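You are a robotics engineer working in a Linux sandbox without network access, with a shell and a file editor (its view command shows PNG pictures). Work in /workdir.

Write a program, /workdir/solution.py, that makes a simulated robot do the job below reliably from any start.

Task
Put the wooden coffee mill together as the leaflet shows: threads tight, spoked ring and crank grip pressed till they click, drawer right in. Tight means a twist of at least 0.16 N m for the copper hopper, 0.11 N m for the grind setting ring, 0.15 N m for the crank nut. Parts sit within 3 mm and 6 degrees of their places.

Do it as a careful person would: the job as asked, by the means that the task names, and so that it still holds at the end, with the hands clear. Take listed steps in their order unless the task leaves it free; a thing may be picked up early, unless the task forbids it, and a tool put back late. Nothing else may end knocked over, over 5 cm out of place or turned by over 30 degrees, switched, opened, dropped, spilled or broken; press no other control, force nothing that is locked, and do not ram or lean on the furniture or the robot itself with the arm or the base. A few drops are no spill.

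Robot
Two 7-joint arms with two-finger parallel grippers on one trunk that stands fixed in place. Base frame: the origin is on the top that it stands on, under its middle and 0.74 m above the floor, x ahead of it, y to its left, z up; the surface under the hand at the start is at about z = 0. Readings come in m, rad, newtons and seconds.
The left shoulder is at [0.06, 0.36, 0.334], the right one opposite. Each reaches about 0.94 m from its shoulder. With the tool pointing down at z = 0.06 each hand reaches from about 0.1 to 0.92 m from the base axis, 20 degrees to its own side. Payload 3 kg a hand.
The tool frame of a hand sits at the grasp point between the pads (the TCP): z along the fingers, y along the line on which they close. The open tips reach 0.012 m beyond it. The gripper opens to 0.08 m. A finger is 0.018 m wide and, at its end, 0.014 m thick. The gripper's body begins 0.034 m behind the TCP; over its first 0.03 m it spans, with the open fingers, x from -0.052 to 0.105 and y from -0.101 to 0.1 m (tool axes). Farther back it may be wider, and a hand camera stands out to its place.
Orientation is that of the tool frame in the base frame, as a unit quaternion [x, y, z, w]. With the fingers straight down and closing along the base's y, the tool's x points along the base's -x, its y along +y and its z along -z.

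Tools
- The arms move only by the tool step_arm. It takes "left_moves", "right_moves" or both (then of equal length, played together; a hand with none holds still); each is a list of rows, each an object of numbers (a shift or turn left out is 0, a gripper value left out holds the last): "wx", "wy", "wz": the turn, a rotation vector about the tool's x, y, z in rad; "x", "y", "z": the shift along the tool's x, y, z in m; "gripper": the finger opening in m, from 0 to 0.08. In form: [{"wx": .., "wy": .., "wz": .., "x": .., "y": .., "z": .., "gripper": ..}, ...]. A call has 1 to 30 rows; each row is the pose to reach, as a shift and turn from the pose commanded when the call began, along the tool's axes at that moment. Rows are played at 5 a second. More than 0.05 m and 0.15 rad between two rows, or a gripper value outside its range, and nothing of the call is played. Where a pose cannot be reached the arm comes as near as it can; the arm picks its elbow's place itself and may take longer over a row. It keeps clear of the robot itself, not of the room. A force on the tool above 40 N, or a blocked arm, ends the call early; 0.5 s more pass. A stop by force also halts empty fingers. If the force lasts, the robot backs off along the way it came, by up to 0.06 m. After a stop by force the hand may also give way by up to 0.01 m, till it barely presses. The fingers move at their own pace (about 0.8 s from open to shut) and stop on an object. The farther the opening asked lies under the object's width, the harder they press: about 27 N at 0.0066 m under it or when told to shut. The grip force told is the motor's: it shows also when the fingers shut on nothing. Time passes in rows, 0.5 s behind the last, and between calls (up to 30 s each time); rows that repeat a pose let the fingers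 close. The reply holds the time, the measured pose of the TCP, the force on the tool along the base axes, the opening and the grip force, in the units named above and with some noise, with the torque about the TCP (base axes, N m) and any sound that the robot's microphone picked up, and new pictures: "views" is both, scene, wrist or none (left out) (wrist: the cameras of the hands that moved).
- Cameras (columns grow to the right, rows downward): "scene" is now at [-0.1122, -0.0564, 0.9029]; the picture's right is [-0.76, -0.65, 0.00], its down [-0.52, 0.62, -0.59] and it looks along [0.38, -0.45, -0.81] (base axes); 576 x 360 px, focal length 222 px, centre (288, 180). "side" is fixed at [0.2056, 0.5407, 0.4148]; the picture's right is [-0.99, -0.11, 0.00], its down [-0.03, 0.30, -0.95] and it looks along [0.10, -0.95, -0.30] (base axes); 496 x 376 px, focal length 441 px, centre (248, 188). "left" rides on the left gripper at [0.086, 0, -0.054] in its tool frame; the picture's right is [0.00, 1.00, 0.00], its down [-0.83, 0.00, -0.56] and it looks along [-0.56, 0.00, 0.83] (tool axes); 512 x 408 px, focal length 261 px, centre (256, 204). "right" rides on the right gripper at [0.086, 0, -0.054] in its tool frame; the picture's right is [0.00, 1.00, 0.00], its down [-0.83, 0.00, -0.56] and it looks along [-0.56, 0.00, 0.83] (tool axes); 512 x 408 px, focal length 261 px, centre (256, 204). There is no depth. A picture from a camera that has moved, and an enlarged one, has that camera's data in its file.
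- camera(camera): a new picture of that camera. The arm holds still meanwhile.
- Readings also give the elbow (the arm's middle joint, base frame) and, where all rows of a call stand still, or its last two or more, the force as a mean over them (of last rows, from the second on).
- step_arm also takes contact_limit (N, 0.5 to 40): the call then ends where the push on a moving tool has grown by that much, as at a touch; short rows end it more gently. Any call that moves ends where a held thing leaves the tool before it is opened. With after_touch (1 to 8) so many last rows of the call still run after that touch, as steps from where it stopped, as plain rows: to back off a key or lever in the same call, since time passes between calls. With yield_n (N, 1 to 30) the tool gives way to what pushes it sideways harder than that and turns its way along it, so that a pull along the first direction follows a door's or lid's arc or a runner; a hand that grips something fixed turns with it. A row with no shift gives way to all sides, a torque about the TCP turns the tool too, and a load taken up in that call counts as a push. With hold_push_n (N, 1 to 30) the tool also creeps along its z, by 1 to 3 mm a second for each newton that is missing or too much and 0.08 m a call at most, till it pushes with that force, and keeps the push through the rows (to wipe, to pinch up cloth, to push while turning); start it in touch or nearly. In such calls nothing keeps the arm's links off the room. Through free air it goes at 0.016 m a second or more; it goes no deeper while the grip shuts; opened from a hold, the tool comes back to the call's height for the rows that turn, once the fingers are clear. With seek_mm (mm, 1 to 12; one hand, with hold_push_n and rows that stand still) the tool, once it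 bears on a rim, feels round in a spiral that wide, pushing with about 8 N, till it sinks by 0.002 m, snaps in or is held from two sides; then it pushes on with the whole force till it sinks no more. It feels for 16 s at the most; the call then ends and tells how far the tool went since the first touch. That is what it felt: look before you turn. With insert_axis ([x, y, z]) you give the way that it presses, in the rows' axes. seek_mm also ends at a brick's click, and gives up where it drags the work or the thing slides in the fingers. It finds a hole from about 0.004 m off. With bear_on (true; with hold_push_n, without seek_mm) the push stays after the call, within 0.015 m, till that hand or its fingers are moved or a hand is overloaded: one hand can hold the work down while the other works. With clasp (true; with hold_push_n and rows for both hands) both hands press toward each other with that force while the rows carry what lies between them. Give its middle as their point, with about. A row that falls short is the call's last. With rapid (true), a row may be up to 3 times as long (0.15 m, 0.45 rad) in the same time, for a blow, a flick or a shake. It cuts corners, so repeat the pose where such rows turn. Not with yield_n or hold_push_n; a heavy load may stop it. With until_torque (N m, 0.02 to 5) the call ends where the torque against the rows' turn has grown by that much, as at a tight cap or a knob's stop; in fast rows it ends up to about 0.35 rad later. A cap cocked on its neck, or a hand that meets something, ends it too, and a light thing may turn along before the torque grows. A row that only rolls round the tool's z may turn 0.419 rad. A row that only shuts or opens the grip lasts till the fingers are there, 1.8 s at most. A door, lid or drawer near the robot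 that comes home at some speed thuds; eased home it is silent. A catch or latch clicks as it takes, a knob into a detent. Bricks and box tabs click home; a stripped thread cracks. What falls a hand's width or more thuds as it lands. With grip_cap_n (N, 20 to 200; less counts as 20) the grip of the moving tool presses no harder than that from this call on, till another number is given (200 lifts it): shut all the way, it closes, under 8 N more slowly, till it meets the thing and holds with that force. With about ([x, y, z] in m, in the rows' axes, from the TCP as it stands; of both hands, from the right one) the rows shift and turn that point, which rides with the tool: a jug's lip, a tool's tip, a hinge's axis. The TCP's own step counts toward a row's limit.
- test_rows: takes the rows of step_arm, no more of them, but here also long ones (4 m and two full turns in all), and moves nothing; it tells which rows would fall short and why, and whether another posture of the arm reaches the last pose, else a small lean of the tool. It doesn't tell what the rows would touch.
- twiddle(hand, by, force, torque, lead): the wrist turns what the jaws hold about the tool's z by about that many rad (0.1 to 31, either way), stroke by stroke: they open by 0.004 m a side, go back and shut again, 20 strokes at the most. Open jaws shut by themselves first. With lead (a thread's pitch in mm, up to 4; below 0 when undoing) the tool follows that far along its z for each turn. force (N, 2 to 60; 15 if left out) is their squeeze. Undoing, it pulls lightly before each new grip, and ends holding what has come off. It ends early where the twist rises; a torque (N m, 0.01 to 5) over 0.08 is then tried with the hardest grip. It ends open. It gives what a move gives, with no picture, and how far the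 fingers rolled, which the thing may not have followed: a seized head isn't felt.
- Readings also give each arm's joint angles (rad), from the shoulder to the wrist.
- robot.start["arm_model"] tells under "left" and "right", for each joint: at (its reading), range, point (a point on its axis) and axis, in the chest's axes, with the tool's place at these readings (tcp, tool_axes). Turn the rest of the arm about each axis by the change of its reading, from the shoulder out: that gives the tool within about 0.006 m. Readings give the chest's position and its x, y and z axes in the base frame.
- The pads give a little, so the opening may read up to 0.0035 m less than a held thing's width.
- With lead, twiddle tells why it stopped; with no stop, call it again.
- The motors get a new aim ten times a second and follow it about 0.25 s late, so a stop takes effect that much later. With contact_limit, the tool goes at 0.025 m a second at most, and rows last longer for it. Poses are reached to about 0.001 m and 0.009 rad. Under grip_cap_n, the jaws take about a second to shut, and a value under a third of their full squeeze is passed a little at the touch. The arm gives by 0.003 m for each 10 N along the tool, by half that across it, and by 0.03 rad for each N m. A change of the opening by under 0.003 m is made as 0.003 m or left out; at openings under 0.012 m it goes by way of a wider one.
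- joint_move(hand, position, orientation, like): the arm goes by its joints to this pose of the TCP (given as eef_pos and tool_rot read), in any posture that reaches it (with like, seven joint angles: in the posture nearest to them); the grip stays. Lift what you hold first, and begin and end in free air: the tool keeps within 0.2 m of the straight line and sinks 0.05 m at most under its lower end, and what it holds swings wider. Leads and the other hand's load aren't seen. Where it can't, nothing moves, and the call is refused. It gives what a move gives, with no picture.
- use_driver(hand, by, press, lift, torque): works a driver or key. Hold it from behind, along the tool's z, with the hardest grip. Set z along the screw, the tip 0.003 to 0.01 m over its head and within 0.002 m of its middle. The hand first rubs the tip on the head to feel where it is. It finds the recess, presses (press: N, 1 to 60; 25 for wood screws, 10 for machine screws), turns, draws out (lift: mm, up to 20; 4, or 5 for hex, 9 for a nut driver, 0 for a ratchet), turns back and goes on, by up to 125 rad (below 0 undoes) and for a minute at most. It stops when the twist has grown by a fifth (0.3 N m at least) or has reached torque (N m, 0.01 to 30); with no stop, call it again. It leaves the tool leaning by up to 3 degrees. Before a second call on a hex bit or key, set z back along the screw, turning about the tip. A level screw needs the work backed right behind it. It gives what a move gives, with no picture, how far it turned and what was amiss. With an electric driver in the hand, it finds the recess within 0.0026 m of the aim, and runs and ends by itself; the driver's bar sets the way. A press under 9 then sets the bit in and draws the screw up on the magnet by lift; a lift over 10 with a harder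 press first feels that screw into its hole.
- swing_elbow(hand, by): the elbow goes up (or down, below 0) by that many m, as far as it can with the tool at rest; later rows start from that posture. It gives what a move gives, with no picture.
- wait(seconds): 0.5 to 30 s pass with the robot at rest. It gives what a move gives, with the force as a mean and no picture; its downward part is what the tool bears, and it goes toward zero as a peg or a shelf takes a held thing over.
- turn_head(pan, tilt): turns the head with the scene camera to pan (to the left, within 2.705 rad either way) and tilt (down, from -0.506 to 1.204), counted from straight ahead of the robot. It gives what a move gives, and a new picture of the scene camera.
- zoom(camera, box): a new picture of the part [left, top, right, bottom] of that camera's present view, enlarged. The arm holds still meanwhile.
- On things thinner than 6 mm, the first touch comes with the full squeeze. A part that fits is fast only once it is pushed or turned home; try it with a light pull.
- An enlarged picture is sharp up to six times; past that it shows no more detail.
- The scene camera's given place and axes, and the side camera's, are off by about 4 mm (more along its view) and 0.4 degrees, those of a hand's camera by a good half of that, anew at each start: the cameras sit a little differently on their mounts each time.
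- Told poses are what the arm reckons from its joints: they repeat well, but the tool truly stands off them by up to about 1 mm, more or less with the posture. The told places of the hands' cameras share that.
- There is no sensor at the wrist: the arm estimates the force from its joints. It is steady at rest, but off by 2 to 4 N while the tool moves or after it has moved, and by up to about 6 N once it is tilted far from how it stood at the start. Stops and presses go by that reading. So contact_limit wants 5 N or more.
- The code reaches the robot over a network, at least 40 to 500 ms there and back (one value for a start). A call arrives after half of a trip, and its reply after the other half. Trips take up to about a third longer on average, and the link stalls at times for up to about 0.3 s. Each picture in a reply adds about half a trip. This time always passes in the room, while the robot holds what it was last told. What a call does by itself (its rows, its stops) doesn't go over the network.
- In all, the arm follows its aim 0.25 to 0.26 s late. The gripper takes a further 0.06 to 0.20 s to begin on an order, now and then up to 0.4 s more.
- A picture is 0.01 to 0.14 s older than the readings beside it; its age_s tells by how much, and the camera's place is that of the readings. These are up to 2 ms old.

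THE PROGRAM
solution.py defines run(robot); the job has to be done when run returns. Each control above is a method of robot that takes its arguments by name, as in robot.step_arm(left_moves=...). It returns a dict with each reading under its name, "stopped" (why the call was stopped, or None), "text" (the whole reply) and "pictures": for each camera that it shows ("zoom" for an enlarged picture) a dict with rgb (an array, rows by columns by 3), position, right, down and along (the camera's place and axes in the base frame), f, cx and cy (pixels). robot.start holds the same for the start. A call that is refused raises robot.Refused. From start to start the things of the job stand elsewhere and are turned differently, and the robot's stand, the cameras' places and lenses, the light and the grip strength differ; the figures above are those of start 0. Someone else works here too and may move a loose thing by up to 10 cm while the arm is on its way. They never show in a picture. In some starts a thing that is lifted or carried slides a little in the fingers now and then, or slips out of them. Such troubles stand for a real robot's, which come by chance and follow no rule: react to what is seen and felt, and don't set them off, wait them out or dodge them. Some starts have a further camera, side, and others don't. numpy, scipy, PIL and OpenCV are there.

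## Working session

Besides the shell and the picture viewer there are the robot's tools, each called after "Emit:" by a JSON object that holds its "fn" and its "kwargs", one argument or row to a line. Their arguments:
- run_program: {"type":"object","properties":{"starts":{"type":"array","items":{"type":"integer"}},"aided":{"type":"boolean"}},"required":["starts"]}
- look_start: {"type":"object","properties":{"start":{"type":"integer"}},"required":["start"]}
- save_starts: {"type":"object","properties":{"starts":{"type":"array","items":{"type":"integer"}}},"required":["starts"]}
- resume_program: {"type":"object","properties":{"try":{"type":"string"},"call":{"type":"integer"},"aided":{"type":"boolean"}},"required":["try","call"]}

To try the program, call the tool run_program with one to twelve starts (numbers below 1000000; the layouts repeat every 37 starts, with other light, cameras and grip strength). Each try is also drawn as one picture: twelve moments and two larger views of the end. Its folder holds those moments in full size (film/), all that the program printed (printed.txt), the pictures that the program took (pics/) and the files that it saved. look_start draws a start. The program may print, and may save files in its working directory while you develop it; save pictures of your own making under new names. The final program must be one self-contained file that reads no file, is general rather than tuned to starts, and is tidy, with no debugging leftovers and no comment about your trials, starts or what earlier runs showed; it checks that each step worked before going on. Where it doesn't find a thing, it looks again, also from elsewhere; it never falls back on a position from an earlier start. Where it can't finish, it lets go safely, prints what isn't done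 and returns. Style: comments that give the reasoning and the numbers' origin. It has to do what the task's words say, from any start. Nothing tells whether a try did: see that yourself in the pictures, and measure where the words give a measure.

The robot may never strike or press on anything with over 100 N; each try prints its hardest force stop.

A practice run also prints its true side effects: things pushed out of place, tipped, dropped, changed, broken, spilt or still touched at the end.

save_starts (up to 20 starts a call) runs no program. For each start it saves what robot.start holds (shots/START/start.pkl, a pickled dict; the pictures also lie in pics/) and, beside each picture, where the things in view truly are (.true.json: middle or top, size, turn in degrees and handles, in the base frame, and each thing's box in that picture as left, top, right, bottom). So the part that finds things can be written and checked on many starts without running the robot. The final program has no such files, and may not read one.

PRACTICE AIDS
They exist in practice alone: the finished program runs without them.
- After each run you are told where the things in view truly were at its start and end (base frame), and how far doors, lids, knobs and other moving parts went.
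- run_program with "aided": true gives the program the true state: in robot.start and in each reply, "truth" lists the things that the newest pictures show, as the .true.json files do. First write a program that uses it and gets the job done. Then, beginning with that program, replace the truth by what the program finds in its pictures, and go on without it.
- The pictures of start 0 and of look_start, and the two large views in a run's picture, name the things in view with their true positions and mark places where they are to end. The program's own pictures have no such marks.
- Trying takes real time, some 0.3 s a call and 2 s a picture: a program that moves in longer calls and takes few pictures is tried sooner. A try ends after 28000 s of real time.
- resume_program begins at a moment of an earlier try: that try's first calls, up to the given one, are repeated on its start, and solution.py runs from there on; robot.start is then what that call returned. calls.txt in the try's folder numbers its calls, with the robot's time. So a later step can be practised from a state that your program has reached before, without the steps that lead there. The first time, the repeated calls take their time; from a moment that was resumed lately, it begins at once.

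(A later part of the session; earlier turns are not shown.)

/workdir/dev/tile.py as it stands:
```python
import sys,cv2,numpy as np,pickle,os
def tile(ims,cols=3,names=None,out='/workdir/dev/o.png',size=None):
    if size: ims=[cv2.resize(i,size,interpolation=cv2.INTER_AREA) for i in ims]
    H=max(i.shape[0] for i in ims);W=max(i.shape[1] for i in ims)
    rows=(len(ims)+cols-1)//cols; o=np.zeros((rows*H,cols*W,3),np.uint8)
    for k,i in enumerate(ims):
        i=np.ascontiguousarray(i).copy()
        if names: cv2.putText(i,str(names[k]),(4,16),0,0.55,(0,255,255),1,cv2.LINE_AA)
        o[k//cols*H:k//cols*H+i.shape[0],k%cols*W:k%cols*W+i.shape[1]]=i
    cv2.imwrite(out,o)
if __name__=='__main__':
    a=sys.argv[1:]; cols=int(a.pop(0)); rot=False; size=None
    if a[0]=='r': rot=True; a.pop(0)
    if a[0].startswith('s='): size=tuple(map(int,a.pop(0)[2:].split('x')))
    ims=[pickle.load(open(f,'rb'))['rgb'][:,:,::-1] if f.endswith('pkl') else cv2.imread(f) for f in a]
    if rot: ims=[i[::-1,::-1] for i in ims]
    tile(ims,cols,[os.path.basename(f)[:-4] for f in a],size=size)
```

```bash
cd /workdir; head -c 29000 dev/src/70_job.py
```

```text
# --------------------------------------------------------------------------------------
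# The job, in the leaflet's order. Places are given on the mill.
# --------------------------------------------------------------------------------------
SEATS = {model: pose(np.array(place) * MM) for model, place in {
    DRAWER: (0, -20, 10), BURR: (0, 0, 70), SHAFT: (0, 0, 58), HOPPER: (0, 0, 70), SPOKED: (0, 0, 120),
    BUSH: (0, 0, 124.8), SETTING: (0, 0, 132), SPACER: (0, 0, 152), CRANK: (0, 0, 161),
    NUT: (0, 0, 171), GRIP: (72, 0, 171)}.items()}
# How far over its seat a part first meets something that guides it, and how far over it the
# part then comes to rest, on the start of its thread or on its catch (mm).
ENTRY = {BURR: 10, SHAFT: 12, HOPPER: 10, SPOKED: 5, BUSH: 47, SETTING: 8, SPACER: 20, CRANK: 22, NUT: 12, GRIP: 13}
RESTS = {HOPPER: 4.5, SPOKED: 1.6, SETTING: 4.5, NUT: 5.5, GRIP: 2}
PITCH = {HOPPER: 1.5 * MM, SETTING: 1.5 * MM, NUT: 0.8 * MM}
SEATED = 2 * MM      # the task allows 3; a picture tells a gap to about 1
STROKE, LAST_TURN = 2.0, 0.25        # rad
# Offsets (mm) for the tries after each look: along the camera's view, which is less sure, and across it.
PECKS = [[(0, 0), (0, 0)], [(0, 0), (0.9, 0), (-0.9, 0)], [(0, 0), (0, 0.8), (0, -0.8), (1.7, 0), (-1.7, 0)],
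         [(0, 0), (0.9, 0.8), (-0.9, -0.8), (0.9, -0.8), (-0.9, 0.8)], [(0, 0), (2.5, 0), (-2.5, 0)],
         [(0, 0), (0, 1.6), (0, -1.6)]]
ATTEMPTS = 7
DROOP = swung(np.eye(4), np.array([0.009, 0, 0]), (0, 7 * DEG, 0))    # the crank, till its nut is tight


class Job(Finder):
    def on_mill(self, x, y, z):
        return carry(self.cell.mill.frame, np.array([x, y, z]) * MM)

    def foot(self, arm):
        """Where the load's origin is on the mill."""
        return (inverse(self.cell.mill.frame) @ arm.tool @ arm.in_hand)[:3, 3]

    def note_fitted(self, thing, on_mill):
        self.cell.fitted[thing] = on_mill
        self.cell.set_mill(self.cell.mill.frame)

    def see_gap(self, thing, arm, axis, reach):
        """Looks how far a part on the mill still is from its seat, along an axis of the mill."""
        cell, model = self.cell, thing.model
        seated = pose(np.where(axis, SEATS[model][:3, 3], cell.fitted[thing][:3, 3]), cell.fitted[thing][:3, :3])
        frame, direction = cell.mill.frame @ seated, cell.mill.frame[:3, :3] @ axis
        picture = cell.look(arm, carry(frame, model.middle), model.size + 0.02)
        cell.screen(picture, [thing], arm)
        start, _ = best_shift(picture, model, shifted(frame, 0.4 * reach * direction), [direction], 0.6 * reach, 0.4 * MM)
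        seen, share = fit(picture, model, start, cell.mill.frame, np.r_[np.where(axis, MM, 0.3 * MM), 0, 0, 0], MM)
        if share < GOOD_FIT:
            raise Trouble(f"the {thing} is not seen in its place")
        gap = (seen - frame)[:3, 3] @ direction
        self.note_fitted(thing, shifted(seated, gap * np.array(axis) * (gap > SEATED)))
        return gap

    # ---- drawer ----
    def drawer_ways(self, grasp, mill=None):
        """Down in front of the opening, and in till the fingers are near the mill."""
        mill = self.cell.mill.frame if mill is None else mill
        return [[mill @ pose(np.array(place) * MM) @ grasp
                 for place in ((0, -116, 90), (0, -116, 11.5), (0, -59, 11.5))]]

    def turn_mill(self):
        """Slides the mill round by its collar where it opens towards something that stays."""
        cell, mill, drawer = self.cell, self.cell.mill, self.cell.things[DRAWER]
        for _ in range(10):
            start, options = mill.frame, []

            def lane(frame):
                mill.frame = frame
                found = cheapest(self.best_way(arm, self.drawer_ways(hold.tool), hold.opening, drawer,
                                               inverse(hold.tool), True)
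                                 for arm in cell.arms for hold in HOLDS[DRAWER] if hold.cost < 0.5)
                mill.frame = start
                return found

            if lane(start):
                return
            for yaw in np.array([25, -25, 45, -45, 65, -65, 90, -90]) * DEG:
                for shift in np.array([(0, 0, 0), (-20, 0, 0), (0, 20, 0), (0, -20, 0)]) * MM:
                    end = shifted(start @ upright(0, 0, 0, yaw), shift)
                    use = lane(end)
                    for arm, hold in itertools.product(cell.arms, HOLDS[MILL]) if use else []:
                        ways = [way_down(start @ hold.tool, LIFT) + way_down(end @ hold.tool, LIFT)[::-1]]
                        way = self.best_way(arm, ways, hold.opening, mill, inverse(hold.tool), True)
                        if way:
                            way.cost += use.cost + 2 * abs(yaw)
                            way.hold, way.in_hand, way.end, way.use = hold, inverse(hold.tool), end, use
                            options.append(way)
                    if options:
                        break
                if options:
                    break
            way = cheapest(options)
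            if way is None:
                break
            if way.in_way:
                self.move(way.in_way[0], [way.room, way.use.room])
                continue
            self.take(mill, way)
            way.arm.line(way.end @ way.hold.tool, 0.005)
            self.let_go(way.arm)
            way.arm.rise(LIFT)
            self.see_mill(way.arm)
        raise Trouble("there is no room in front of the mill for the drawer")

    def see_front(self, arms):
        return self.inspect(arms, yaw_of(self.cell.mill.frame) + np.array([90, 65, 115, 40, 140]) * DEG)

    def start_drawer(self, drawer):
        """Slides the drawer in as far as the fingers can go with it."""
        self.turn_mill()
        grasp = self.prepare(drawer, HOLDS[DRAWER], self.drawer_ways, self.cell.arms)
        arm, back = grasp.arm, (0, DRAWER.high[1], 0)
        self.see_front([arm])       # now, since the drawer in the hand hides the mill
        self.take(drawer, grasp)
        self.bring(arm, self.drawer_ways)
        self.see_load(arm)
        arm.line(self.drawer_ways(inverse(arm.in_hand))[0][1], 0.015)
        arm.line(arm.putting(back, self.on_mill(0, -57, 11.5)))
        if self.feel(arm, arm.putting(back, self.on_mill(0, -2.5, 11.5))) > 5 * MM:
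            arm.line(arm.putting(back, self.on_mill(0, -60, 11.5)), 0.01)
            raise Trouble("the drawer caught on its way in")
        self.let_go(arm)
        self.note_fitted(drawer, pose((0, -0.059, 0.010)))
        arm.rise(LIFT)

    def push_drawer(self, drawer):
        """Pushes the knob with shut fingers. The mill slides at 7 N, so this cannot force anything."""
        cell = self.cell

        def ways():
            # The pads' side is 9 mm from the TCP. At 38 mm the tips are level with the knob's middle.
            out = cell.fitted[drawer][1, 3] + DRAWER.low[1] - 0.02
            home = SEATS[DRAWER][1, 3] + DRAWER.low[1] - 0.009
            return [[cell.mill.frame @ pose(place, hand_rot(side * np.pi / 2, -side * pitch * DEG))
                     for place in ((0, out, 0.11), (0, out, 0.038), (0, home + 2 * MM, 0.038))]
                    for side in (1, -1) for pitch in (0, 10, 20)]

        way = cheapest(self.best_way(arm, ways(), 0, drawer) for arm in cell.arms)
        if way:
            self.see_front([way.arm])
            way = self.best_way(way.arm, ways(), 0, drawer)
        if way is None:
            raise Trouble("no hand reaches the drawer's knob")
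        arm = way.arm
        self.go(way)
        arm.fingers(0)
        self.feel(arm, way.tools[1])
        self.feel(arm, way.tools[2], 0.012)
        arm.line(way.tools[1], 0.02)
        arm.rise(LIFT, 0.02)
        self.note_fitted(drawer, SEATS[DRAWER])
        self.check_drawer(drawer)

    def check_drawer(self, drawer):
        arm, _ = self.see_front(self.cell.arms)
        if self.see_gap(drawer, arm, (0, -1, 0), 0.045) > SEATED:
            raise Trouble("the drawer is not right in")

    # ---- parts that go on from above ----
    def seats(self, model):
        """The poses on the mill that a part may take."""
        if model is CRANK:
            # Any side of the square will do for now that leaves the left free for the stopping hand.
            seats = [upright(0, 0, 0, self.square + k * np.pi / 2) @ SEATS[CRANK] for k in range(4)]
            return [seat for seat in seats if (self.cell.mill.frame @ seat)[1, 0] < 0.3]
        seat = SEATS[model]
        if model is GRIP:
            seat = upright(0, 0, 0, yaw_of(self.cell.fitted[self.cell.things[CRANK]])) @ seat
        return [seat @ upright(0, 0, 0, spin) for spin in YAWS]

    def rise_for(self, model):
        """From how far above its seat a part comes down: from over all that is on the mill."""
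        return max(other.frame[2, 3] + other.model.height for other in self.cell.fitted) + 0.012 - SEATS[model][2, 3]

    def work_on(self, model, rise):
        """The ways down to a part's seat; the hopper needs room for a stroke there, too."""
        twist = STROKE if model is HOPPER else 0

        def work(grasp):
            places = [self.cell.mill.frame @ seat for seat in self.seats(model)]
            return [way_down(place @ grasp, rise) + [place @ upright(0, 0, 0, -twist) @ grasp] for place in places]
        return work

    @staticmethod
    def holds_on(model):
        """twiddle needs the tool along the thread, and only the pads' grooves keep burr and grip upright."""
        return [hold for hold in HOLDS[model] if hold.lean < (1 if model in (BURR, SETTING, NUT, GRIP) else 56) * DEG]

    def arms_for(self, model):
        """Only the left hand has room to lie level at the crank, so the right one turns the nut."""
        return [self.cell.right] if model is NUT else self.cell.arms

    def see_guide(self, arm):
        """How far the shaft's tip or the crank's pin, which takes the load, is from where the mill puts it."""
        cell = self.cell
        if SEATS[arm.load.model][2, 3] < SEATS[BUSH][2, 3]:
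            return np.zeros(3)
        guide, tip = (CRANK, (CRANK_LENGTH, 0, 0.015)) if arm.load.model is GRIP else (SHAFT, (0, 0, 0.113))
        guide = cell.things[guide]
        picture = cell.look(arm, carry(guide.frame, tip), 0.035)
        cell.screen(picture, [guide], arm)
        start, _ = best_shift(picture, guide.model, guide.frame, np.eye(3)[:2], 3 * MM, 0.3 * MM)
        frame, share = fit(picture, guide.model, guide.frame, np.eye(4), [MM, MM, 0, 0, 0, 0], 0.6 * MM, start)
        return (frame - guide.frame)[:3, 3] * (share > GOOD_FIT)

    def lower_on(self, thing):
        """Fetches a part and lowers it till it rests; the hand still holds it then."""
        cell, model = self.cell, thing.model
        rise = self.rise_for(model)
        work = self.work_on(model, rise)
        grasp = self.prepare(thing, self.holds_on(model), work, self.arms_for(model))
        self.take(thing, grasp)
        arm = grasp.arm
        way = self.bring(arm, work)
        planned = inverse(cell.mill.frame) @ way.tools[1] @ arm.in_hand
        rest, taken = SEATS[model][2, 3] + RESTS.get(model, 0) * MM, arm.in_hand
        for offsets, askew in zip(PECKS, np.array([0, 0, 10, -10, 20, -20]) * DEG * (model is CRANK)):
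            self.see_load(arm)
            # Heights are known better from the grasp than from the picture, unless the part has slid.
            if abs((arm.tool @ (arm.in_hand - taken))[2, 3]) > 1.5 * MM:
                taken = arm.in_hand
            self.see_mill(arm)
            on_mill = planned @ upright(0, 0, 0, askew)
            seat = shifted(cell.mill.frame @ on_mill, self.see_guide(arm))
            above = shifted(seat @ inverse(arm.in_hand), rise * UP)
            if tilt_of(inverse(above) @ way.tools[0]) > 4 * DEG and not self.best_way(
                    arm, [way_down(seat @ inverse(arm.in_hand), rise)], arm.hold.opening, thing, arm.in_hand):
                raise Trouble(f"the {thing} has swung round in the fingers")
            arm.line(shifted(above, -5 * MM * UP))
            sideways, stuck = unit(arm.tool[:3, 1] * (1, 1, 0)), None
            # If it lands on a rim, it is lifted a little and tried a millimetre or two aside.
            for forward, aside in np.array(offsets) * MM:
                offset = forward * np.cross(sideways, UP) + aside * sideways
                if stuck and SEATS[BUSH][2, 3] < rest and stuck < rest + (ENTRY[model] - 2) * MM:
                    # It is on the shaft by now, where 5 N from the side lever the spoked ring out.
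                    offset = unit(offset) * 0.6 * MM
                aim = np.r_[seat[:2, 3], rest - 3 * MM] + offset
                if stuck:
                    arm.line(arm.putting((0, 0, 0), np.r_[aim[:2], stuck + 2.5 * MM]))
                self.feel(arm, arm.putting((0, 0, 0), aim), 0.1 if stuck else (ENTRY[model] + 7) * MM)
                stuck = (arm.tool @ arm.in_hand)[2, 3]
                if (arm.tool @ taken)[2, 3] < rest + (2 if model in (SPOKED, SETTING) else 3) * MM:
                    self.note_fitted(thing, on_mill @ DROOP if model is CRANK else on_mill)
                    return arm
            arm.line(above, 0.01)
        raise Trouble(f"the {thing} does not go down to its place")

    def leave(self, arm):
        self.let_go(arm)
        self.cell.set_mill(self.cell.mill.frame)
        arm.rise(0.07, 0.02)

    def take_on_mill(self, thing, twist):
        """Takes hold of a part that is on the mill already, with room to screw it on by an angle."""
        cell, model = self.cell, thing.model

        def ways(hold):
            tools = [thing.frame @ upright(0, 0, 0, spin) @ hold.tool for spin in YAWS]
            return [way_down(tool, 0.06) + [swung(tool, thing.middle, -twist * UP)] for tool in tools]

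        for hold in self.holds_on(model):
            way = cheapest(self.best_way(arm, ways(hold), hold.opening, thing) for arm in self.arms_for(model))
            if way:
                arm, on_mill = way.arm, inverse(cell.mill.frame) @ way.tools[1]
                self.go(way)
                arm.fingers(hold.opening)
                self.see_mill(arm)
                self.close_on(thing, arm, hold, cell.mill.frame @ on_mill)
                return arm
        raise Trouble(f"no hand reaches the {thing} on the mill")

    # ---- threads and catches ----
    def screw_by_strokes(self, arm):
        """Screws the hopper down with the leaning hand, which twiddle cannot do.

        The torque reading drifts as the arm moves, so a stop counts only if the next try
        ends at once, too."""
        axis, first = self.on_mill(0, 0, 100), arm.command

        def at(angle, before):
            sunk = min(PITCH[HOPPER] * (before + angle) / (2 * np.pi), RESTS[HOPPER] * MM)
            return shifted(swung(first, axis, -angle * UP), -sunk * UP)

        for done in np.arange(0, 5 * 2 * np.pi, STROKE):
            angle, last_stop = 0.0, -np.inf
            while angle < STROKE - 0.05:
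                step = 0.02 if angle - last_stop < 0.15 else 0.1
                angles = np.arange(angle + step, STROKE + step / 2, step)[:20]
                stopped = arm.play([at(a, done) for a in angles], until_torque=0.3)["stopped"]
                angle = -rotvec_of(arm.tool[:3, :3] @ first[:3, :3].T)[2] if stopped else angles[-1]
                if stopped and angle - last_stop < 0.1:
                    return
                last_stop = angle if stopped else last_stop
            arm.fingers(arm.hold.opening)
            arm.line(at(0, done + STROKE))
            arm.fingers(0)
        raise Trouble("the hopper does not get tight")

    def twiddle(self, arm, torque):
        """Runs a thread down. A call ends after a minute, and a stop counts only if the next try ends at once."""
        model, rolled = arm.load.model, 0.0
        while rolled < (RESTS[model] * MM / PITCH[model] + 3) * 2 * np.pi:
            reply = self.cell.call("twiddle", hand=arm.side, by=31, force=15, torque=torque, lead=PITCH[model] / MM)
            arm.expect(arm.tool, True)
            rolled += max(reply["fingers rolled"], 2)
            if reply["stopped"] and reply["fingers rolled"] < 1.5:
                break
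        # The torque reading is off by as much as the thread needs. A last turn with the hardest grip
        # does not go by it: the pads slip on the nut at 0.3 N m, the spoked ring in the hopper at 0.2.
        arm.fingers(arm.hold.opening)
        arm.line(arm.command @ upright(0, 0, 0, -LAST_TURN))
        arm.fingers(0, grip_cap_n=200)
        arm.play(between(arm.command, arm.command @ upright(0, 0, 0, LAST_TURN), 1, 0.03))

    def screw_on(self, thing):
        cell, model = self.cell, thing.model
        arm = self.take_on_mill(thing, STROKE * (model is HOPPER)) if thing in cell.fitted else self.lower_on(thing)
        if model is HOPPER:
            self.screw_by_strokes(arm)
        elif model is SETTING:
            self.twiddle(arm, 0.2)
        else:
            self.stop_crank(arm)
            self.twiddle(arm, 0.25)
            arm.other.back_off()
            arm.other.park()
        self.leave(arm)
        if model is NUT:
            self.see_crank(True)
        arm, _ = self.inspect([arm])
        if self.see_gap(thing, arm, (0, 0, 1), 0.008) > SEATED:
            raise Trouble(f"the {thing} is not screwed right down")

    def clicked(self):
        return bool(re.search("snap|click", " ".join(self.cell.sounds)))

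    def press(self, arm):
        """Pushes straight down, two millimetres at a time, till the catch is heard."""
        self.cell.sounds.clear()
        for _ in range(20):      # a stretched arm gives by nearly 1 mm for each newton
            stopped = arm.play([shifted(arm.command, -0.5 * MM * k * UP) for k in range(1, 5)])["stopped"]
            if self.clicked():
                return
            if stopped or arm.reading("wrist_force")[2] > 36:
                break
        raise Trouble("no click was heard")

    def press_ring(self):
        """Presses the spoked ring home with the finger tips, on its hub or on what sits on that."""
        cell = self.cell
        top, opening = next((cell.things[model], opening) for model, opening in
                            ((SETTING, 0.031), (BUSH, 0.012), (SPOKED, 0.015)) if cell.things[model] in cell.fitted)

        def ways():
            tips = carry(top.frame, (0, 0, top.model.height + FINGER_TIP + 5 * MM))
            return [way_down(pose(tips, hand_rot(yaw)), 0.06) for yaw in YAWS]

        way = cheapest(self.best_way(arm, ways(), opening, top) for arm in cell.arms)
        if way is None:
            raise Trouble("no hand gets above the spoked ring")
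        arm = way.arm
        self.go(way)
        arm.fingers(OPEN)
        self.see_mill(arm)
        arm.fingers(opening)
        tool = pose(ways()[0][1][:3, 3], way.tools[1][:3, :3])
        arm.line(shifted(tool, 0.045 * UP))
        try:
            self.feel(arm, shifted(tool, -7 * MM * UP), 0.012)
            self.press(arm)
        finally:
            arm.rise(0.06, 0.02)

    def snap_ring_in(self, ring):
        if ring in self.cell.fitted:
            self.press_ring()
        else:
            arm = self.lower_on(ring)
            self.press(arm)
            self.leave(arm)

    def close_catches(self):
        """Presses home again what was heard to spring open; the sound does not tell which catch it was."""
        cell = self.cell
        with contextlib.suppress(Trouble):
            if cell.open_catches:
                self.press_ring()
        if cell.open_catches and cell.things[GRIP] in cell.fitted:
            self.press_grip(cell.things[GRIP])
        if cell.open_catches:
            raise Trouble("a catch has sprung open")

    # ---- crank ----
    def see_square(self):
        """Looks how the shaft's square stands; the shaft turns freely and has been brushed."""
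        cell = self.cell
        arm, _ = self.inspect(cell.arms)
        frame = cell.things[SHAFT].frame @ upright(0, 0, 0, -yaw_of(cell.fitted[cell.things[SHAFT]]))
        picture = cell.look(arm, carry(frame, SQUARE.middle), 0.03)
        cell.screen(picture, [], arm)
        frame, _ = best_turn(picture, SQUARE, frame, frame[:3, 3], np.arange(-45, 45, 3) * DEG, 1.5 * MM, 0.2 * MM)
        self.square = yaw_of(inverse(cell.mill.frame) @ frame)
        return picture, frame

    def see_crank(self, level):
        """Looks which way the crank points, level or drooping; gives the angle from the leaflet's direction."""
        cell, crank, grip = self.cell, self.cell.things[CRANK], self.cell.things[GRIP]
        self.note_fitted(crank, upright(0, 0, 0, yaw_of(cell.fitted[crank])) @ SEATS[CRANK] @ (np.eye(4) if level else DROOP))
        arm, _ = self.inspect(cell.arms)
        turning = [thing for thing in (crank, grip) if thing in cell.fitted]
        picture = cell.look(arm, self.on_mill(0, 0, 170), 0.18)
        cell.screen(picture, turning, arm)
        model = joined("crank", [(thing.model, inverse(crank.frame) @ thing.frame) for thing in turning])
        axis = self.on_mill(0, 0, 166)
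        frame, _ = best_turn(picture, model, crank.frame, axis, np.arange(0, 360, 2.5) * DEG, 0, 2 * MM)
        frame, share = fit(picture, model, frame, pose(axis), [0.5 * MM] * 3 + [1 * DEG, 1 * DEG, 3 * DEG])
        if share < GOOD_FIT:
            raise Trouble("the crank is not seen on the shaft")
        change = upright(0, 0, 0, yaw_of(frame) - yaw_of(crank.frame))
        for thing in turning:
            self.note_fitted(thing, change @ cell.fitted[thing])
        return yaw_of(cell.fitted[crank])

    def stop_crank(self, arm):
        """Holds the other hand's shut fingers into the crank's circle, level, under the turning hand.

        Without that, shaft and crank go round with the nut."""
        cell, helper = self.cell, arm.other
        crank = cell.things[CRANK].frame[:3, 0]
        ways = []
        for heading, pitch in itertools.product(YAWS, np.array([-90, -100, -80, 90, 100]) * DEG):
            rot = hand_rot(heading, pitch)
            inward = unit(rot[:, 2] * (1, 1, 0))
            if -inward @ crank < np.cos(30 * DEG):
                tool = pose(self.on_mill(0, 0, 163) - CRANK_LENGTH * inward, rot)
                ways.append([shifted(tool, -0.06 * inward), tool])
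        sweep = norm(HAND_BALLS[:, :2]) + HAND_BALLS[:, 3]
        cell.fixtures.append(round_block(pose(arm.tool[:3, 3]), sweep.max(), (0.027, 0.15)))
        try:
            way = self.best_way(helper, ways, 0, other_joints=arm.joints)
            if way is None:
                raise Trouble("the other hand does not reach the crank")
            helper.fingers(0)
            helper.travel(way.posture)
            helper.way_in = way.tools
            self.feel(helper, way.tools[1])
        finally:
            cell.fixtures.pop()

    def aim_crank(self, grip):
        """Turns the crank by its tight nut till it points as in the leaflet."""
        cell = self.cell
        for _ in range(4):
            angle = self.see_crank(True)
            if abs(angle) < 1.2 * DEG:
                return
            arm = self.take_on_mill(cell.things[NUT], angle)
            arm.line(arm.command @ upright(0, 0, 0, angle))
            for thing in (cell.things[CRANK], grip):
                cell.fitted[thing] = upright(0, 0, 0, -angle) @ cell.fitted[thing]
            self.leave(arm)
        raise Trouble("the crank does not point as in the leaflet")

    def press_grip(self, grip):
        """Squeezes grip and crank between the fingers of a level hand.

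        A push from above on the crank's end would lever the spoked ring out of its catch."""
        cell, crank = self.cell, self.cell.things[CRANK]
        top = GRIP.height + (CRANK.solids[0].half[2] * 2 + RESTS[GRIP] * MM / 2)
        opening = top + 0.018

        def way_in(rot):
            tool = pose(carry(crank.frame, (CRANK_LENGTH, 0, top / 2)), rot) @ pose((0, 0, -0.003))
            return [tool @ pose((0, 0, -0.06)), tool]

        rots = [turn(2, yaw_of(crank.frame) + swing * DEG) @ turn(1, -np.pi / 2) @ turn(2, side * np.pi / 2)
                for swing in range(-80, 81, 20) for side in (1, -1)]
        way = cheapest(self.best_way(arm, [way_in(rot) for rot in rots], opening, grip) for arm in cell.arms)
        if way is None:
            raise Trouble("no hand lies level at the crank grip")
        arm = way.arm
        self.go(way)
        arm.fingers(opening)
        self.see_mill(arm)
        tool = way_in(way.tools[1][:3, :3])[1]
        if self.feel(arm, tool) < 2 * MM:
            cell.sounds.clear()
            arm.fingers(0, grip_cap_n=24)
            arm.fingers(opening, grip_cap_n=200)
        arm.line(way.tools[0], 0.015)
        if not self.clicked():
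            raise Trouble("the crank grip did not click")

    # ---- the whole job ----
    def put_on(self, thing):
        if thing.model is CRANK:
            self.see_square()
        if thing not in self.cell.fitted:
            self.leave(self.lower_on(thing))

    def steps(self, model):
        """What has to be done with a part. Each step can be taken up again after trouble."""
        if model in PITCH:
            return [self.screw_on]
        return {DRAWER: [self.start_drawer, self.push_drawer], SPOKED: [self.snap_ring_in],
                GRIP: [self.put_on, self.press_grip]}.get(model, [self.put_on])

    def free_hands(self):
        """Lets go of everything where it is safe, and draws the hands back."""
        for arm in sorted(self.cell.arms, key=lambda arm: arm.load is not None):
            if arm.load in self.cell.fitted:
                self.leave(arm)
            elif arm.load:
                self.put_back(arm)
            arm.back_off()

    def persist(self, step, *arguments):
        """Does a step. After trouble it frees the hands, looks round and tries again."""
        for attempt in range(ATTEMPTS):
            try:
                if attempt:
                    self.free_hands()
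                if attempt and step != self.survey:
                    (self.search_table if attempt % 2 else self.survey_again)()
                return step(*arguments)
            except (Trouble, self.cell.robot.Refused) as trouble:
                if attempt == ATTEMPTS - 1:
                    raise Trouble(trouble) from trouble
                print(f"Trouble: {trouble}. Trying again.")

    def run(self):
        cell, to_do = self.cell, list(SEATS)
        try:
            self.persist(self.survey)
            while to_do:
                for step in self.steps(to_do[0]):
                    self.persist(step, cell.things[to_do[0]])
                    self.persist(self.close_catches)
                to_do.pop(0)
            self.persist(self.aim_crank, cell.things[GRIP])
            self.persist(self.close_catches)
            print("The coffee mill is put together.")
        except Trouble as trouble:
            print(f"Giving up: {trouble}.", "Not done: " + (", ".join(model.name for model in to_do) or "the last checks"))
        for last in (self.free_hands, cell.left.park, cell.right.park):
            with contextlib.suppress(Trouble, cell.robot.Refused):
                last()


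def run(robot):
    Job(Cell(robot)).run()
```

```bash
cd /workdir; cat dev/hooks.py; echo ------; cat dev/off.py; echo -----; cat dev/feas.py; echo ----; cat dev/lib.py; echo ----; cat dev/t9.py; ls runs | tail -30; ls shots | head -50
```

```text
# ======================= development hooks (not part of the final program) =======================
import pickle,time,traceback,os
np.set_printoptions(precision=2,suppress=True,linewidth=170)
SHORT={'wooden coffee mill':MILL,'grounds drawer':DRAWER,'ring burr':BURR,'burr shaft':SHAFT,'bronze bush':BUSH,'crank spacer':SPACER,'mill crank':CRANK,'copper hopper':HOPPER,'spoked bearing ring':SPOKED,'grind setting ring':SETTING,'crank nut':NUT,'crank grip':GRIP,'shaft holder':HOLDER,'leaflet':'leaflet'}
DEV=SimpleNamespace(n=0,pic=0,truth={},verbose=True,cam='',t0=time.time())
def true_frame(m,t):
    f=upright(*t['centre'],t['yaw']*DEG)
    return f@pose(-m.middle*np.array([not m.round,not m.round,1]))
def note_truth(r):
    for t in r.get('truth') or []:
        if t['name']=='mesh filter': DEV.filter=t['centre']
        m=SHORT.get(t['name'])
        if m is None or (m=='leaflet' and t['centre'][1]>0.05): continue
        DEV.truth[m]=t
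def say(*a): print(f'[{DEV.n}]',*a,flush=True)
def extra_text(r):
    keep=[l for l in r['text'].split('\n') if l and not l.startswith(('stops so far','left joints allow','right joints allow','t:','left_','right_','chest','head pan','truth','picture','Picture'))]
    return ' / '.join(keep).replace('the force on the tool changed by as much as was asked; the commanded pose now lies on the row\'s line, as far along as the tool got','touch')[:420]
_call=Cell.call
def call(self,name,**kw):
    try: r=_call(self,name,**kw)
    except self.robot.Refused as e:
        raise
    DEV.n+=1; note_truth(r)
    side=kw.get('hand') or('left' if 'left_moves' in kw else 'right')
    opts={k:v for k,v in kw.items() if not k.endswith('_moves') and k not in('hand','position','orientation','like')}
    if name in('zoom','camera'): DEV.cam=kw['camera'][0]; return r
    x=extra_text(r)
    if x or r['stopped'] or(DEV.verbose and opts):
        say(name,side[0],opts,np.array(r[side+'_eef_pos'])*1e3,'F',r[side+'_wrist_force'],'T',r[side+'_wrist_torque'],'w %.1f'%(r[side+'_width']*1e3),'|',x)
    return r
Cell.call=call
def overlay(P,items,tag):
    im=P.rgb[:,:,::-1].copy()
    for model,frame in items:
        own,n=P.outline(model,frame)
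        for u in P.project(carry(frame,own)): cv2.circle(im,(int((u[0]-.5)*16),int((u[1]-.5)*16)),12,(255,255,0),-1,cv2.LINE_AA,4)
    im=np.ascontiguousarray(im[::-1,::-1] if P.tool is not None else im); cv2.putText(im,tag,(4,400),0,.5,(0,255,255),1,cv2.LINE_AA)
    DEV.pic+=1; cv2.imwrite(f'fit{DEV.pic:03d}_c{DEV.n}.jpg',im)
    pickle.dump(dict(rgb=P.rgb,f=P.focal,cx=P.centre[0],cy=P.centre[1],camera=P.camera,tool=P.tool,items=[(m.name,f) for m,f in items],fingers=[f for _,f in P.fingers]),open(f'fit{DEV.pic:03d}.pkl','wb'))
_fit=fit
def fit(P,model,frame,*a,**k):
    f,share=_fit(P,model,frame,*a,**k)
    if getattr(DEV,'quiet',0): DEV.last=P; DEV.shares.append(round(share,2)); return f,share
    overlay(P,[(model,f)],f'{model.name} {share:.2f}')
    say(f'  fit{DEV.pic:03d}',model.name,'at',f[:3,3]*1e3,'yaw %.1f tilt %.1f share %.2f'%(yaw_of(f)/DEG,tilt_of(f)/DEG,share),off_truth(P,model,f))
    return f,share
def off_truth(P,model,f):
    t=DEV.truth.get(MILL if model.name=='mill' else model)
    if not t: return ''
    m=MILL if model.name=='mill' else model
    d=(carry(f,m.middle*np.array([not m.round,not m.round,1]))[:2]-t['centre'][:2])*1e3
    v=unit(P.camera[:2,2]); return 'ERR %s along %.1f side %s'%(d.round(1),d@v,DEV.cam)
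_cal=Cell.calibrate
def calibrate(self,arm):
    m=self.mount[arm]; s=_cal(self,arm); e=inverse(m)@self.mount[arm]; say('calibrated',arm.side,e[:3,3]*1e3,rotvec_of(e[:3,:3])*1e3,'share %.2f'%s)
Cell.calibrate=calibrate
_see=Hands.see_load
def see_load(self,arm,*a,**k):
    b=arm.in_hand; DEV.quiet=1; DEV.shares=[]
    try: _see(self,arm,*a,**k)
    finally:
        DEV.quiet=0; d=arm.in_hand@inverse(b)
        if DEV.shares: overlay(DEV.last,[(arm.load.model,DEV.last.tool@arm.in_hand)],str(DEV.shares))
        say(f'  fit{DEV.pic:03d} in hand moved',(arm.in_hand-b)[:3,3]*1e3,rotvec_of(d[:3,:3])/DEG,DEV.shares)
Hands.see_load=see_load
_plan=Planner.plan
def describe(g): return g and '%s cost %.1f+%.1f w%.0f pitch %.0f in way %s'%(g.arm.side,g.cost,g.use.cost,g.hold.width*1e3,np.arcsin(g.hold.tool[2,0])/DEG,[str(t) for t in g.in_way+g.use.in_way])
def plan(self,thing,*a,**k):
    t=time.time();p=_plan(self,thing,*a,**k)
    say('plan',thing,describe(p[0]),'uses',[(u.arm.side[0],round(float(u.cost),1)) for u in p[1][:3]],'%.1fs'%(time.time()-t)); return p
Planner.plan=plan
_pm=Planner.plan_move
def plan_move(self,thing,*a,**k):
    t=time.time();p=_pm(self,thing,*a,**k)
    say('  move',thing,describe(p),thing.frame[:2,3],'->',p and p.use.tools[-1][:2,3],'%.1fs'%(time.time()-t)); return p
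Planner.plan_move=plan_move
def from_truth(cell,line):
    note_truth(cell.robot.start); fx,fy=getattr(DEV,'filter',(.44,line+.083))[:2]; I=pose((fx-.44,0,0)); L=fy-.083; cell.wall=L-.71; cell.tape=L
    for m,t in DEV.truth.items():
        if m!='leaflet':
            cell.things[m].frame=true_frame(m,t)
            if m is not SHAFT: cell.things[m].frame[2,3]=0
            if t['tilt']>30 and m.round: cell.things[m].frame=upright(*t['centre'][:2],0,(t['yaw']+33)*DEG)@m.resting(turn(1,t['tilt']*DEG))
    b=[box_block(I,(-1,1.5),(-2,L-.71),(-1,2)),box_block(I,(.73,2),(-2,2),(-1,2)),box_block(I,(.25,.5),(L+.025,L+.9),(0,.075)),box_block(I,(.15,.8),(L+.18,L+.9),(0,.075)),box_block(I,(.4,.8),(L+.2,L+.9),(0,.16)),round_block(np.eye(4),.055,(0,.2)),box_block(np.eye(4),(-.2,.02),(-.05,.05),(0,1))]
    for y in(-.36,.36): b+=[round_block(pose((.06,y,0)),.075,(0,.27)),box_block(pose((.06,y,0)),(-.16,.05),(-.095,.095),(0,.1))]
    t=DEV.truth['leaflet']
    for f in(upright(.184+fx,L+.268,0,-np.pi/2),upright(*t['centre'][:2],0,t['yaw']*DEG)):
        b.append(box_block(f@pose((0,-.0965,0),turn(0,-.52)),(-.21,.21),(0,.2),(-.02,.31)))
    cell.fixtures=b
def tr(*ms):
    for m in ms: t=DEV.truth.get(m); say('  truth',m.name,t and(t['centre'],t['yaw'],t['tilt'],t['foot_top_z']))
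def save_state(cell,name):
    pickle.dump(dict(frames={m.name:t.frame for m,t in cell.things.items()},fitted={t.model.name:f for t,f in cell.fitted.items()},err={a.side:e for a,e in cell.mount_error.items()},fix=cell.fixtures,wall=cell.wall,
        mount={a.side:m for a,m in cell.mount.items()},start=dict(cell.robot.start,truth=None,pictures={k:dict(p,rgb=p['rgb'].shape) for k,p in cell.robot.start['pictures'].items()}),n=DEV.n,load={a.side:(a.load and a.load.model.name,a.in_hand,a.hold and (a.hold.tool,a.hold.width)) for a in cell.arms}),open(name+'.state','wb')); say('saved',name)
class Resumed:
    def __init__(s,robot,start): s.r=robot; s.start=dict(start,**{k:v for k,v in robot.start.items() if k not in('pictures','arm_model')})
    def __getattr__(s,n): return getattr(s.r,n)
def restore(robot):
    import base64,zlib
    st,start=pickle.loads(zlib.decompress(base64.b64decode(STATE)))
    for p in start['pictures'].values(): p['rgb']=np.zeros(p['rgb'],np.uint8)
    c=Cell(Resumed(robot,start)); by={m.name:t for m,t in c.things.items()}
    for n,f in st['frames'].items(): by[n].frame=f
    c.fitted={by[n]:f for n,f in st['fitted'].items()}; c.fixtures=st['fix']; c.wall=st['wall']; c.tape=c.wall+.71; DEV.n=st['n']
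    for k,v in st.get('more',{}).items(): setattr(c,k,v)
    for a in c.arms:
        c.mount[a]=st['mount'][a.side]
        if a.side in st['err']: c.mount_error[a]=st['err'][a.side]
        n,a.in_hand,h=st['load'][a.side]
        if n: a.load=by[n]; a.hold=Hold(*h)
    note_truth(robot.start)
    return c
def show(a,tag=''):
    r=a.cell.reply;s=a.side;say(tag,a.tool[:3,3]*1e3,'yaw %.1f'%(yaw_of(a.tool)/DEG),'F',r[s+'_wrist_force'],'T',r[s+'_wrist_torque'],'w %.1f'%(a.width*1e3))
------
# offline harness: a Cell from a start's truth with a kinematic stand-in for the robot
from lib import *
exec(compile(open('/workdir/dev/hooks.py').read(),'hooks','exec'))
LINES={0:-.033,2:-.033,11:-.033,29:-.033,5:-.133,13:-.133,6:.117,9:.117,10:.117,23:.117,35:.117,12:.067,17:.067,18:.067,20:.067,32:.067,33:.067}
class Mock:
    class Refused(Exception): pass
    def __init__(s,n):
        s.start=pickle.load(open(f'/workdir/shots/{n}/start.pkl','rb'))
        s.start['truth']=[t for cam in('left','right','side','scene') if os.path.exists(f'/workdir/shots/{n}/pics/000_{cam}.true.json') for t in json.load(open(f'/workdir/shots/{n}/pics/000_{cam}.true.json'))['things']]
        s.state={k:v for k,v in s.start.items() if k.startswith(('left_','right_'))}; s.state.update(stopped=None,text='',pictures={}); s.calls=0; s.worst=1
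    def arm(s,side): return getattr(s.cell,side)
    def put(s,side,q):
        t=s.arm(side).tool_at(q); s.state.update({side+'_joint angles':list(q),side+'_eef_pos':list(t[:3,3]),side+'_tool_rot':list(Rotation.from_matrix(t[:3,:3]).as_quat())})
    def joint_move(s,hand,position,orientation,like): s.put(hand,np.array(like)); return dict(s.state)
    def step_arm(s,**kw):
        for side in('left','right'):
            rows=kw.get(side+'_moves')
            if not rows: continue
            a=s.arm(side); assert len(rows)<=30
            tools=[a.command@pose([r.get(k,0) for k in 'xyz'],Rotation.from_rotvec([r.get('w'+k,0) for k in 'xyz']).as_matrix()) for r in rows]
            fine=[t for p,q in zip([a.command]+tools,tools) for t in between(p,q,.012,.06)]
            way,good=a.follow(a.joints,fine)
            gap=a.link_gap(way[:,0],s.cell.blocks(),a.other.joints).min()
            if not good[0] or gap<.004: say('!!! MOCK bad line',side,good[0],'gap %.3f'%gap,tools[-1][:3,3],traceback.extract_stack(limit=7)[0].name,traceback.extract_stack(limit=6)[0].name,traceback.extract_stack(limit=5)[0].name)
            s.put(side,way[-1,0])
            for r in rows:
                if 'gripper' in r: s.state[side+'_width']=r['gripper'] if r['gripper']>0 else getattr(a,'mock_width',0)
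        return dict(s.state)
def cell_of(n):
    DEV.truth.clear(); DEV.__dict__.pop('filter',None); r=Mock(n); c=Cell(r); r.cell=c; from_truth(c,LINES.get(n%37,.167)); return c
-----
from off import *
Hands.locate=lambda s,t,a,*k,**kw: None
Hands.see_load=lambda s,a: None
Hands.see_mill=lambda s,a: None
_co=Hands.close_on
def close_on(s,t,a,h,tool): a.mock_width=h.width; _co(s,t,a,h,tool)
Hands.close_on=close_on
def see_square(s): s.inspect(s.cell.arms); s.square=np.random.uniform(-.7,.7)
Job.see_square=see_square
def see_crank(s,arms): s.inspect(arms); return yaw_of(s.cell.fitted[s.cell.things[CRANK]])
Job.see_crank=see_crank
_sc=Job.stop_crank
def stop_crank(s,a):
    w=_sc(s,a); cr=s.cell.things[CRANK]; d=-w.tools[1][:3,2]; s.note_fitted(cr,upright(0,0,0,np.arctan2(d[1],d[0])+.3-yaw_of(s.cell.mill.frame))@SEATS[CRANK]@DROOP); say('post',w.arm.side,'cost %.1f'%w.cost,w.tools[1][:3,2],w.tools[1][2,0]); return w
Job.stop_crank=stop_crank
Job.press=lambda s,a:None; Job.see_guide=lambda s,a:np.zeros(3); Job.clicked=lambda s:True; Job.twiddle=lambda s,*a:None
_st=Job.screw_by_strokes
def st(s,a):
    try:_st(s,a)
    except Trouble: pass
Job.screw_by_strokes=st
DEV.verbose=False
for n in map(int,sys.argv[1:]):
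    print('=== start',n); t0=time.time(); c=cell_of(n); j=Job(c)
    try:
        miss=[m.name for m,t in c.things.items() if t.frame is None]
        if miss: print('unknown',miss)
        for m in SEATS:
            if c.things[m].frame is not None: j.fit(c.things[m])
        j.press_ring()
        for a in c.arms: a.park()
        print('RESULT',n,'ok %.0fs'%(time.time()-t0),DEV.n,'calls')
    except Exception as e:
        print('RESULT',n,'FAIL',repr(e),'%.0fs'%(time.time()-t0))
        if not isinstance(e,Trouble): traceback.print_exc(file=sys.stdout)
    DEV.n=0
----
import os
os.environ['OMP_NUM_THREADS']='1'
import pickle,glob,sys,json,time
sys.path.insert(0,'/workdir/dev')
from tile import tile
for f in sorted(glob.glob('/workdir/dev/src/*.py')): exec(compile(open(f).read(),f,'exec'))
np.set_printoptions(precision=3,suppress=True,linewidth=170)
def campose(p):
    R=np.c_[p['right'],p['down'],p['along']];u,_,v=np.linalg.svd(R);return pose(p['position'],u@v)
def draw(P,items,scale=1,rot=True):
    im=cv2.resize(P.rgb[:,:,::-1],None,fx=scale,fy=scale,interpolation=cv2.INTER_CUBIC)
    for model,frame in items:
        own,n=P.outline(model,frame);uv=P.project(carry(frame,own))
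        for u in uv: cv2.circle(im,(int((u[0]*scale-.5)*16),int((u[1]*scale-.5)*16)),13,(255,255,0),-1,cv2.LINE_AA,4)
    return im[::-1,::-1] if rot else im
MODELS=dict(mill=MILL,drawer=DRAWER,burr=BURR,shaft=SHAFT,holder=HOLDER,hopper=HOPPER,spoked=SPOKED,bush=BUSH,setting=SETTING,spacer=SPACER,crank=CRANK,nut=NUT,grip=GRIP)
----
from lib import *
import re,collections
class R: pass
r=R(); r.start=pickle.load(open('/workdir/shots/3/start.pkl','rb'))
c=Cell(r)
own=LINK_BALLS[:,4]; nH=len(HAND_BALLS)
def load(a,f):
    out={0:[],1:[]}
    for d in pickle.load(open(f,'rb')):
        m=re.search(r"row (\d+): ([^;]*);",d['text']); op=d.get('op',.08)
        def add(k,q):
            L,H=a.balls(q,a.hand_balls(op)); o=np.r_[a.shoulder[:2],0]; out[k].append((L-o,H-o,op,a.side=='left',q*a.sign))
        if not m: add(0,d['q'][-1]); continue
        i=int(m[1])-1-d['lead']
        if 'body' not in m[2] or i<=0: continue
        add(1,d['q'][i]); add(0,d['q'][i-1])
    return out
A=load(c.left,'../runs/039_start3/self.pkl'); B=load(c.right,'../runs/040_start13/self.pkl')
pk=lambda k:[np.array(x) for x in zip(*(A[k]+B[k]))]
HIT,FREE=pk(1),pk(0); hand=c.left.hand_balls(.08); cam=hand[:,0]>.04; fing=np.arange(len(hand))>=nH
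if __name__=='__main__':
  L,H,op,left,q=HIT; print(len(L))
  g=np.hypot(H[...,0],H[...,1])-.075-hand[:,3]; 
  grp=np.where(cam,2,np.where(fing,0,1))
  for side in(1,0):
   for o in(.08,.03):
    for G,n in enumerate(('finger','body','cam')):
      rows=[]
      for k in np.flatnonzero((left==side)&(op==o)):
        gg=g[k]-np.where(cam,.014,.024); i=gg.argmin()
        if grp[i]==G: rows.append((np.arctan2(H[k,i,1],H[k,i,0])/DEG,H[k,i,2]*1e3,g[k,i]*1e3))
      if rows:
        rows=np.array(rows); print('left' if side else 'right',o,n,len(rows))
        for lo,hi in((0,50),(50,100),(100,150),(150,400)):
          print('   z',lo,[ (lambda v:'%d..%d'%(v.min(),v.max()) if len(v) else '-')(rows[(rows[:,1]>=lo)&(rows[:,1]<hi)&(rows[:,0]>=a0)&(rows[:,0]<a0+45),2]) for a0 in(-135,-90,-45,0,45,90)])
033_start13
033_start16
033_start20
033_start22
033_start23
033_start24
033_start26
033_start36
033_start5
034_start21
034_start28
034_start3
034_start8
035_start22
035_start24
035_start3
035_start8
036_start3
037_start0
037_start13
037_start20
037_start22
037_start24
037_start5
037_start7
037_start8
038_start8
039_start3
040_start13
041_start13
0
1
10
11
12
13
14
15
16
17
18
19
2
20
21
22
23
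24
25
26
27
28
29
3
30
31
32
33
34
35
36
4
5
6
7
8
9
```

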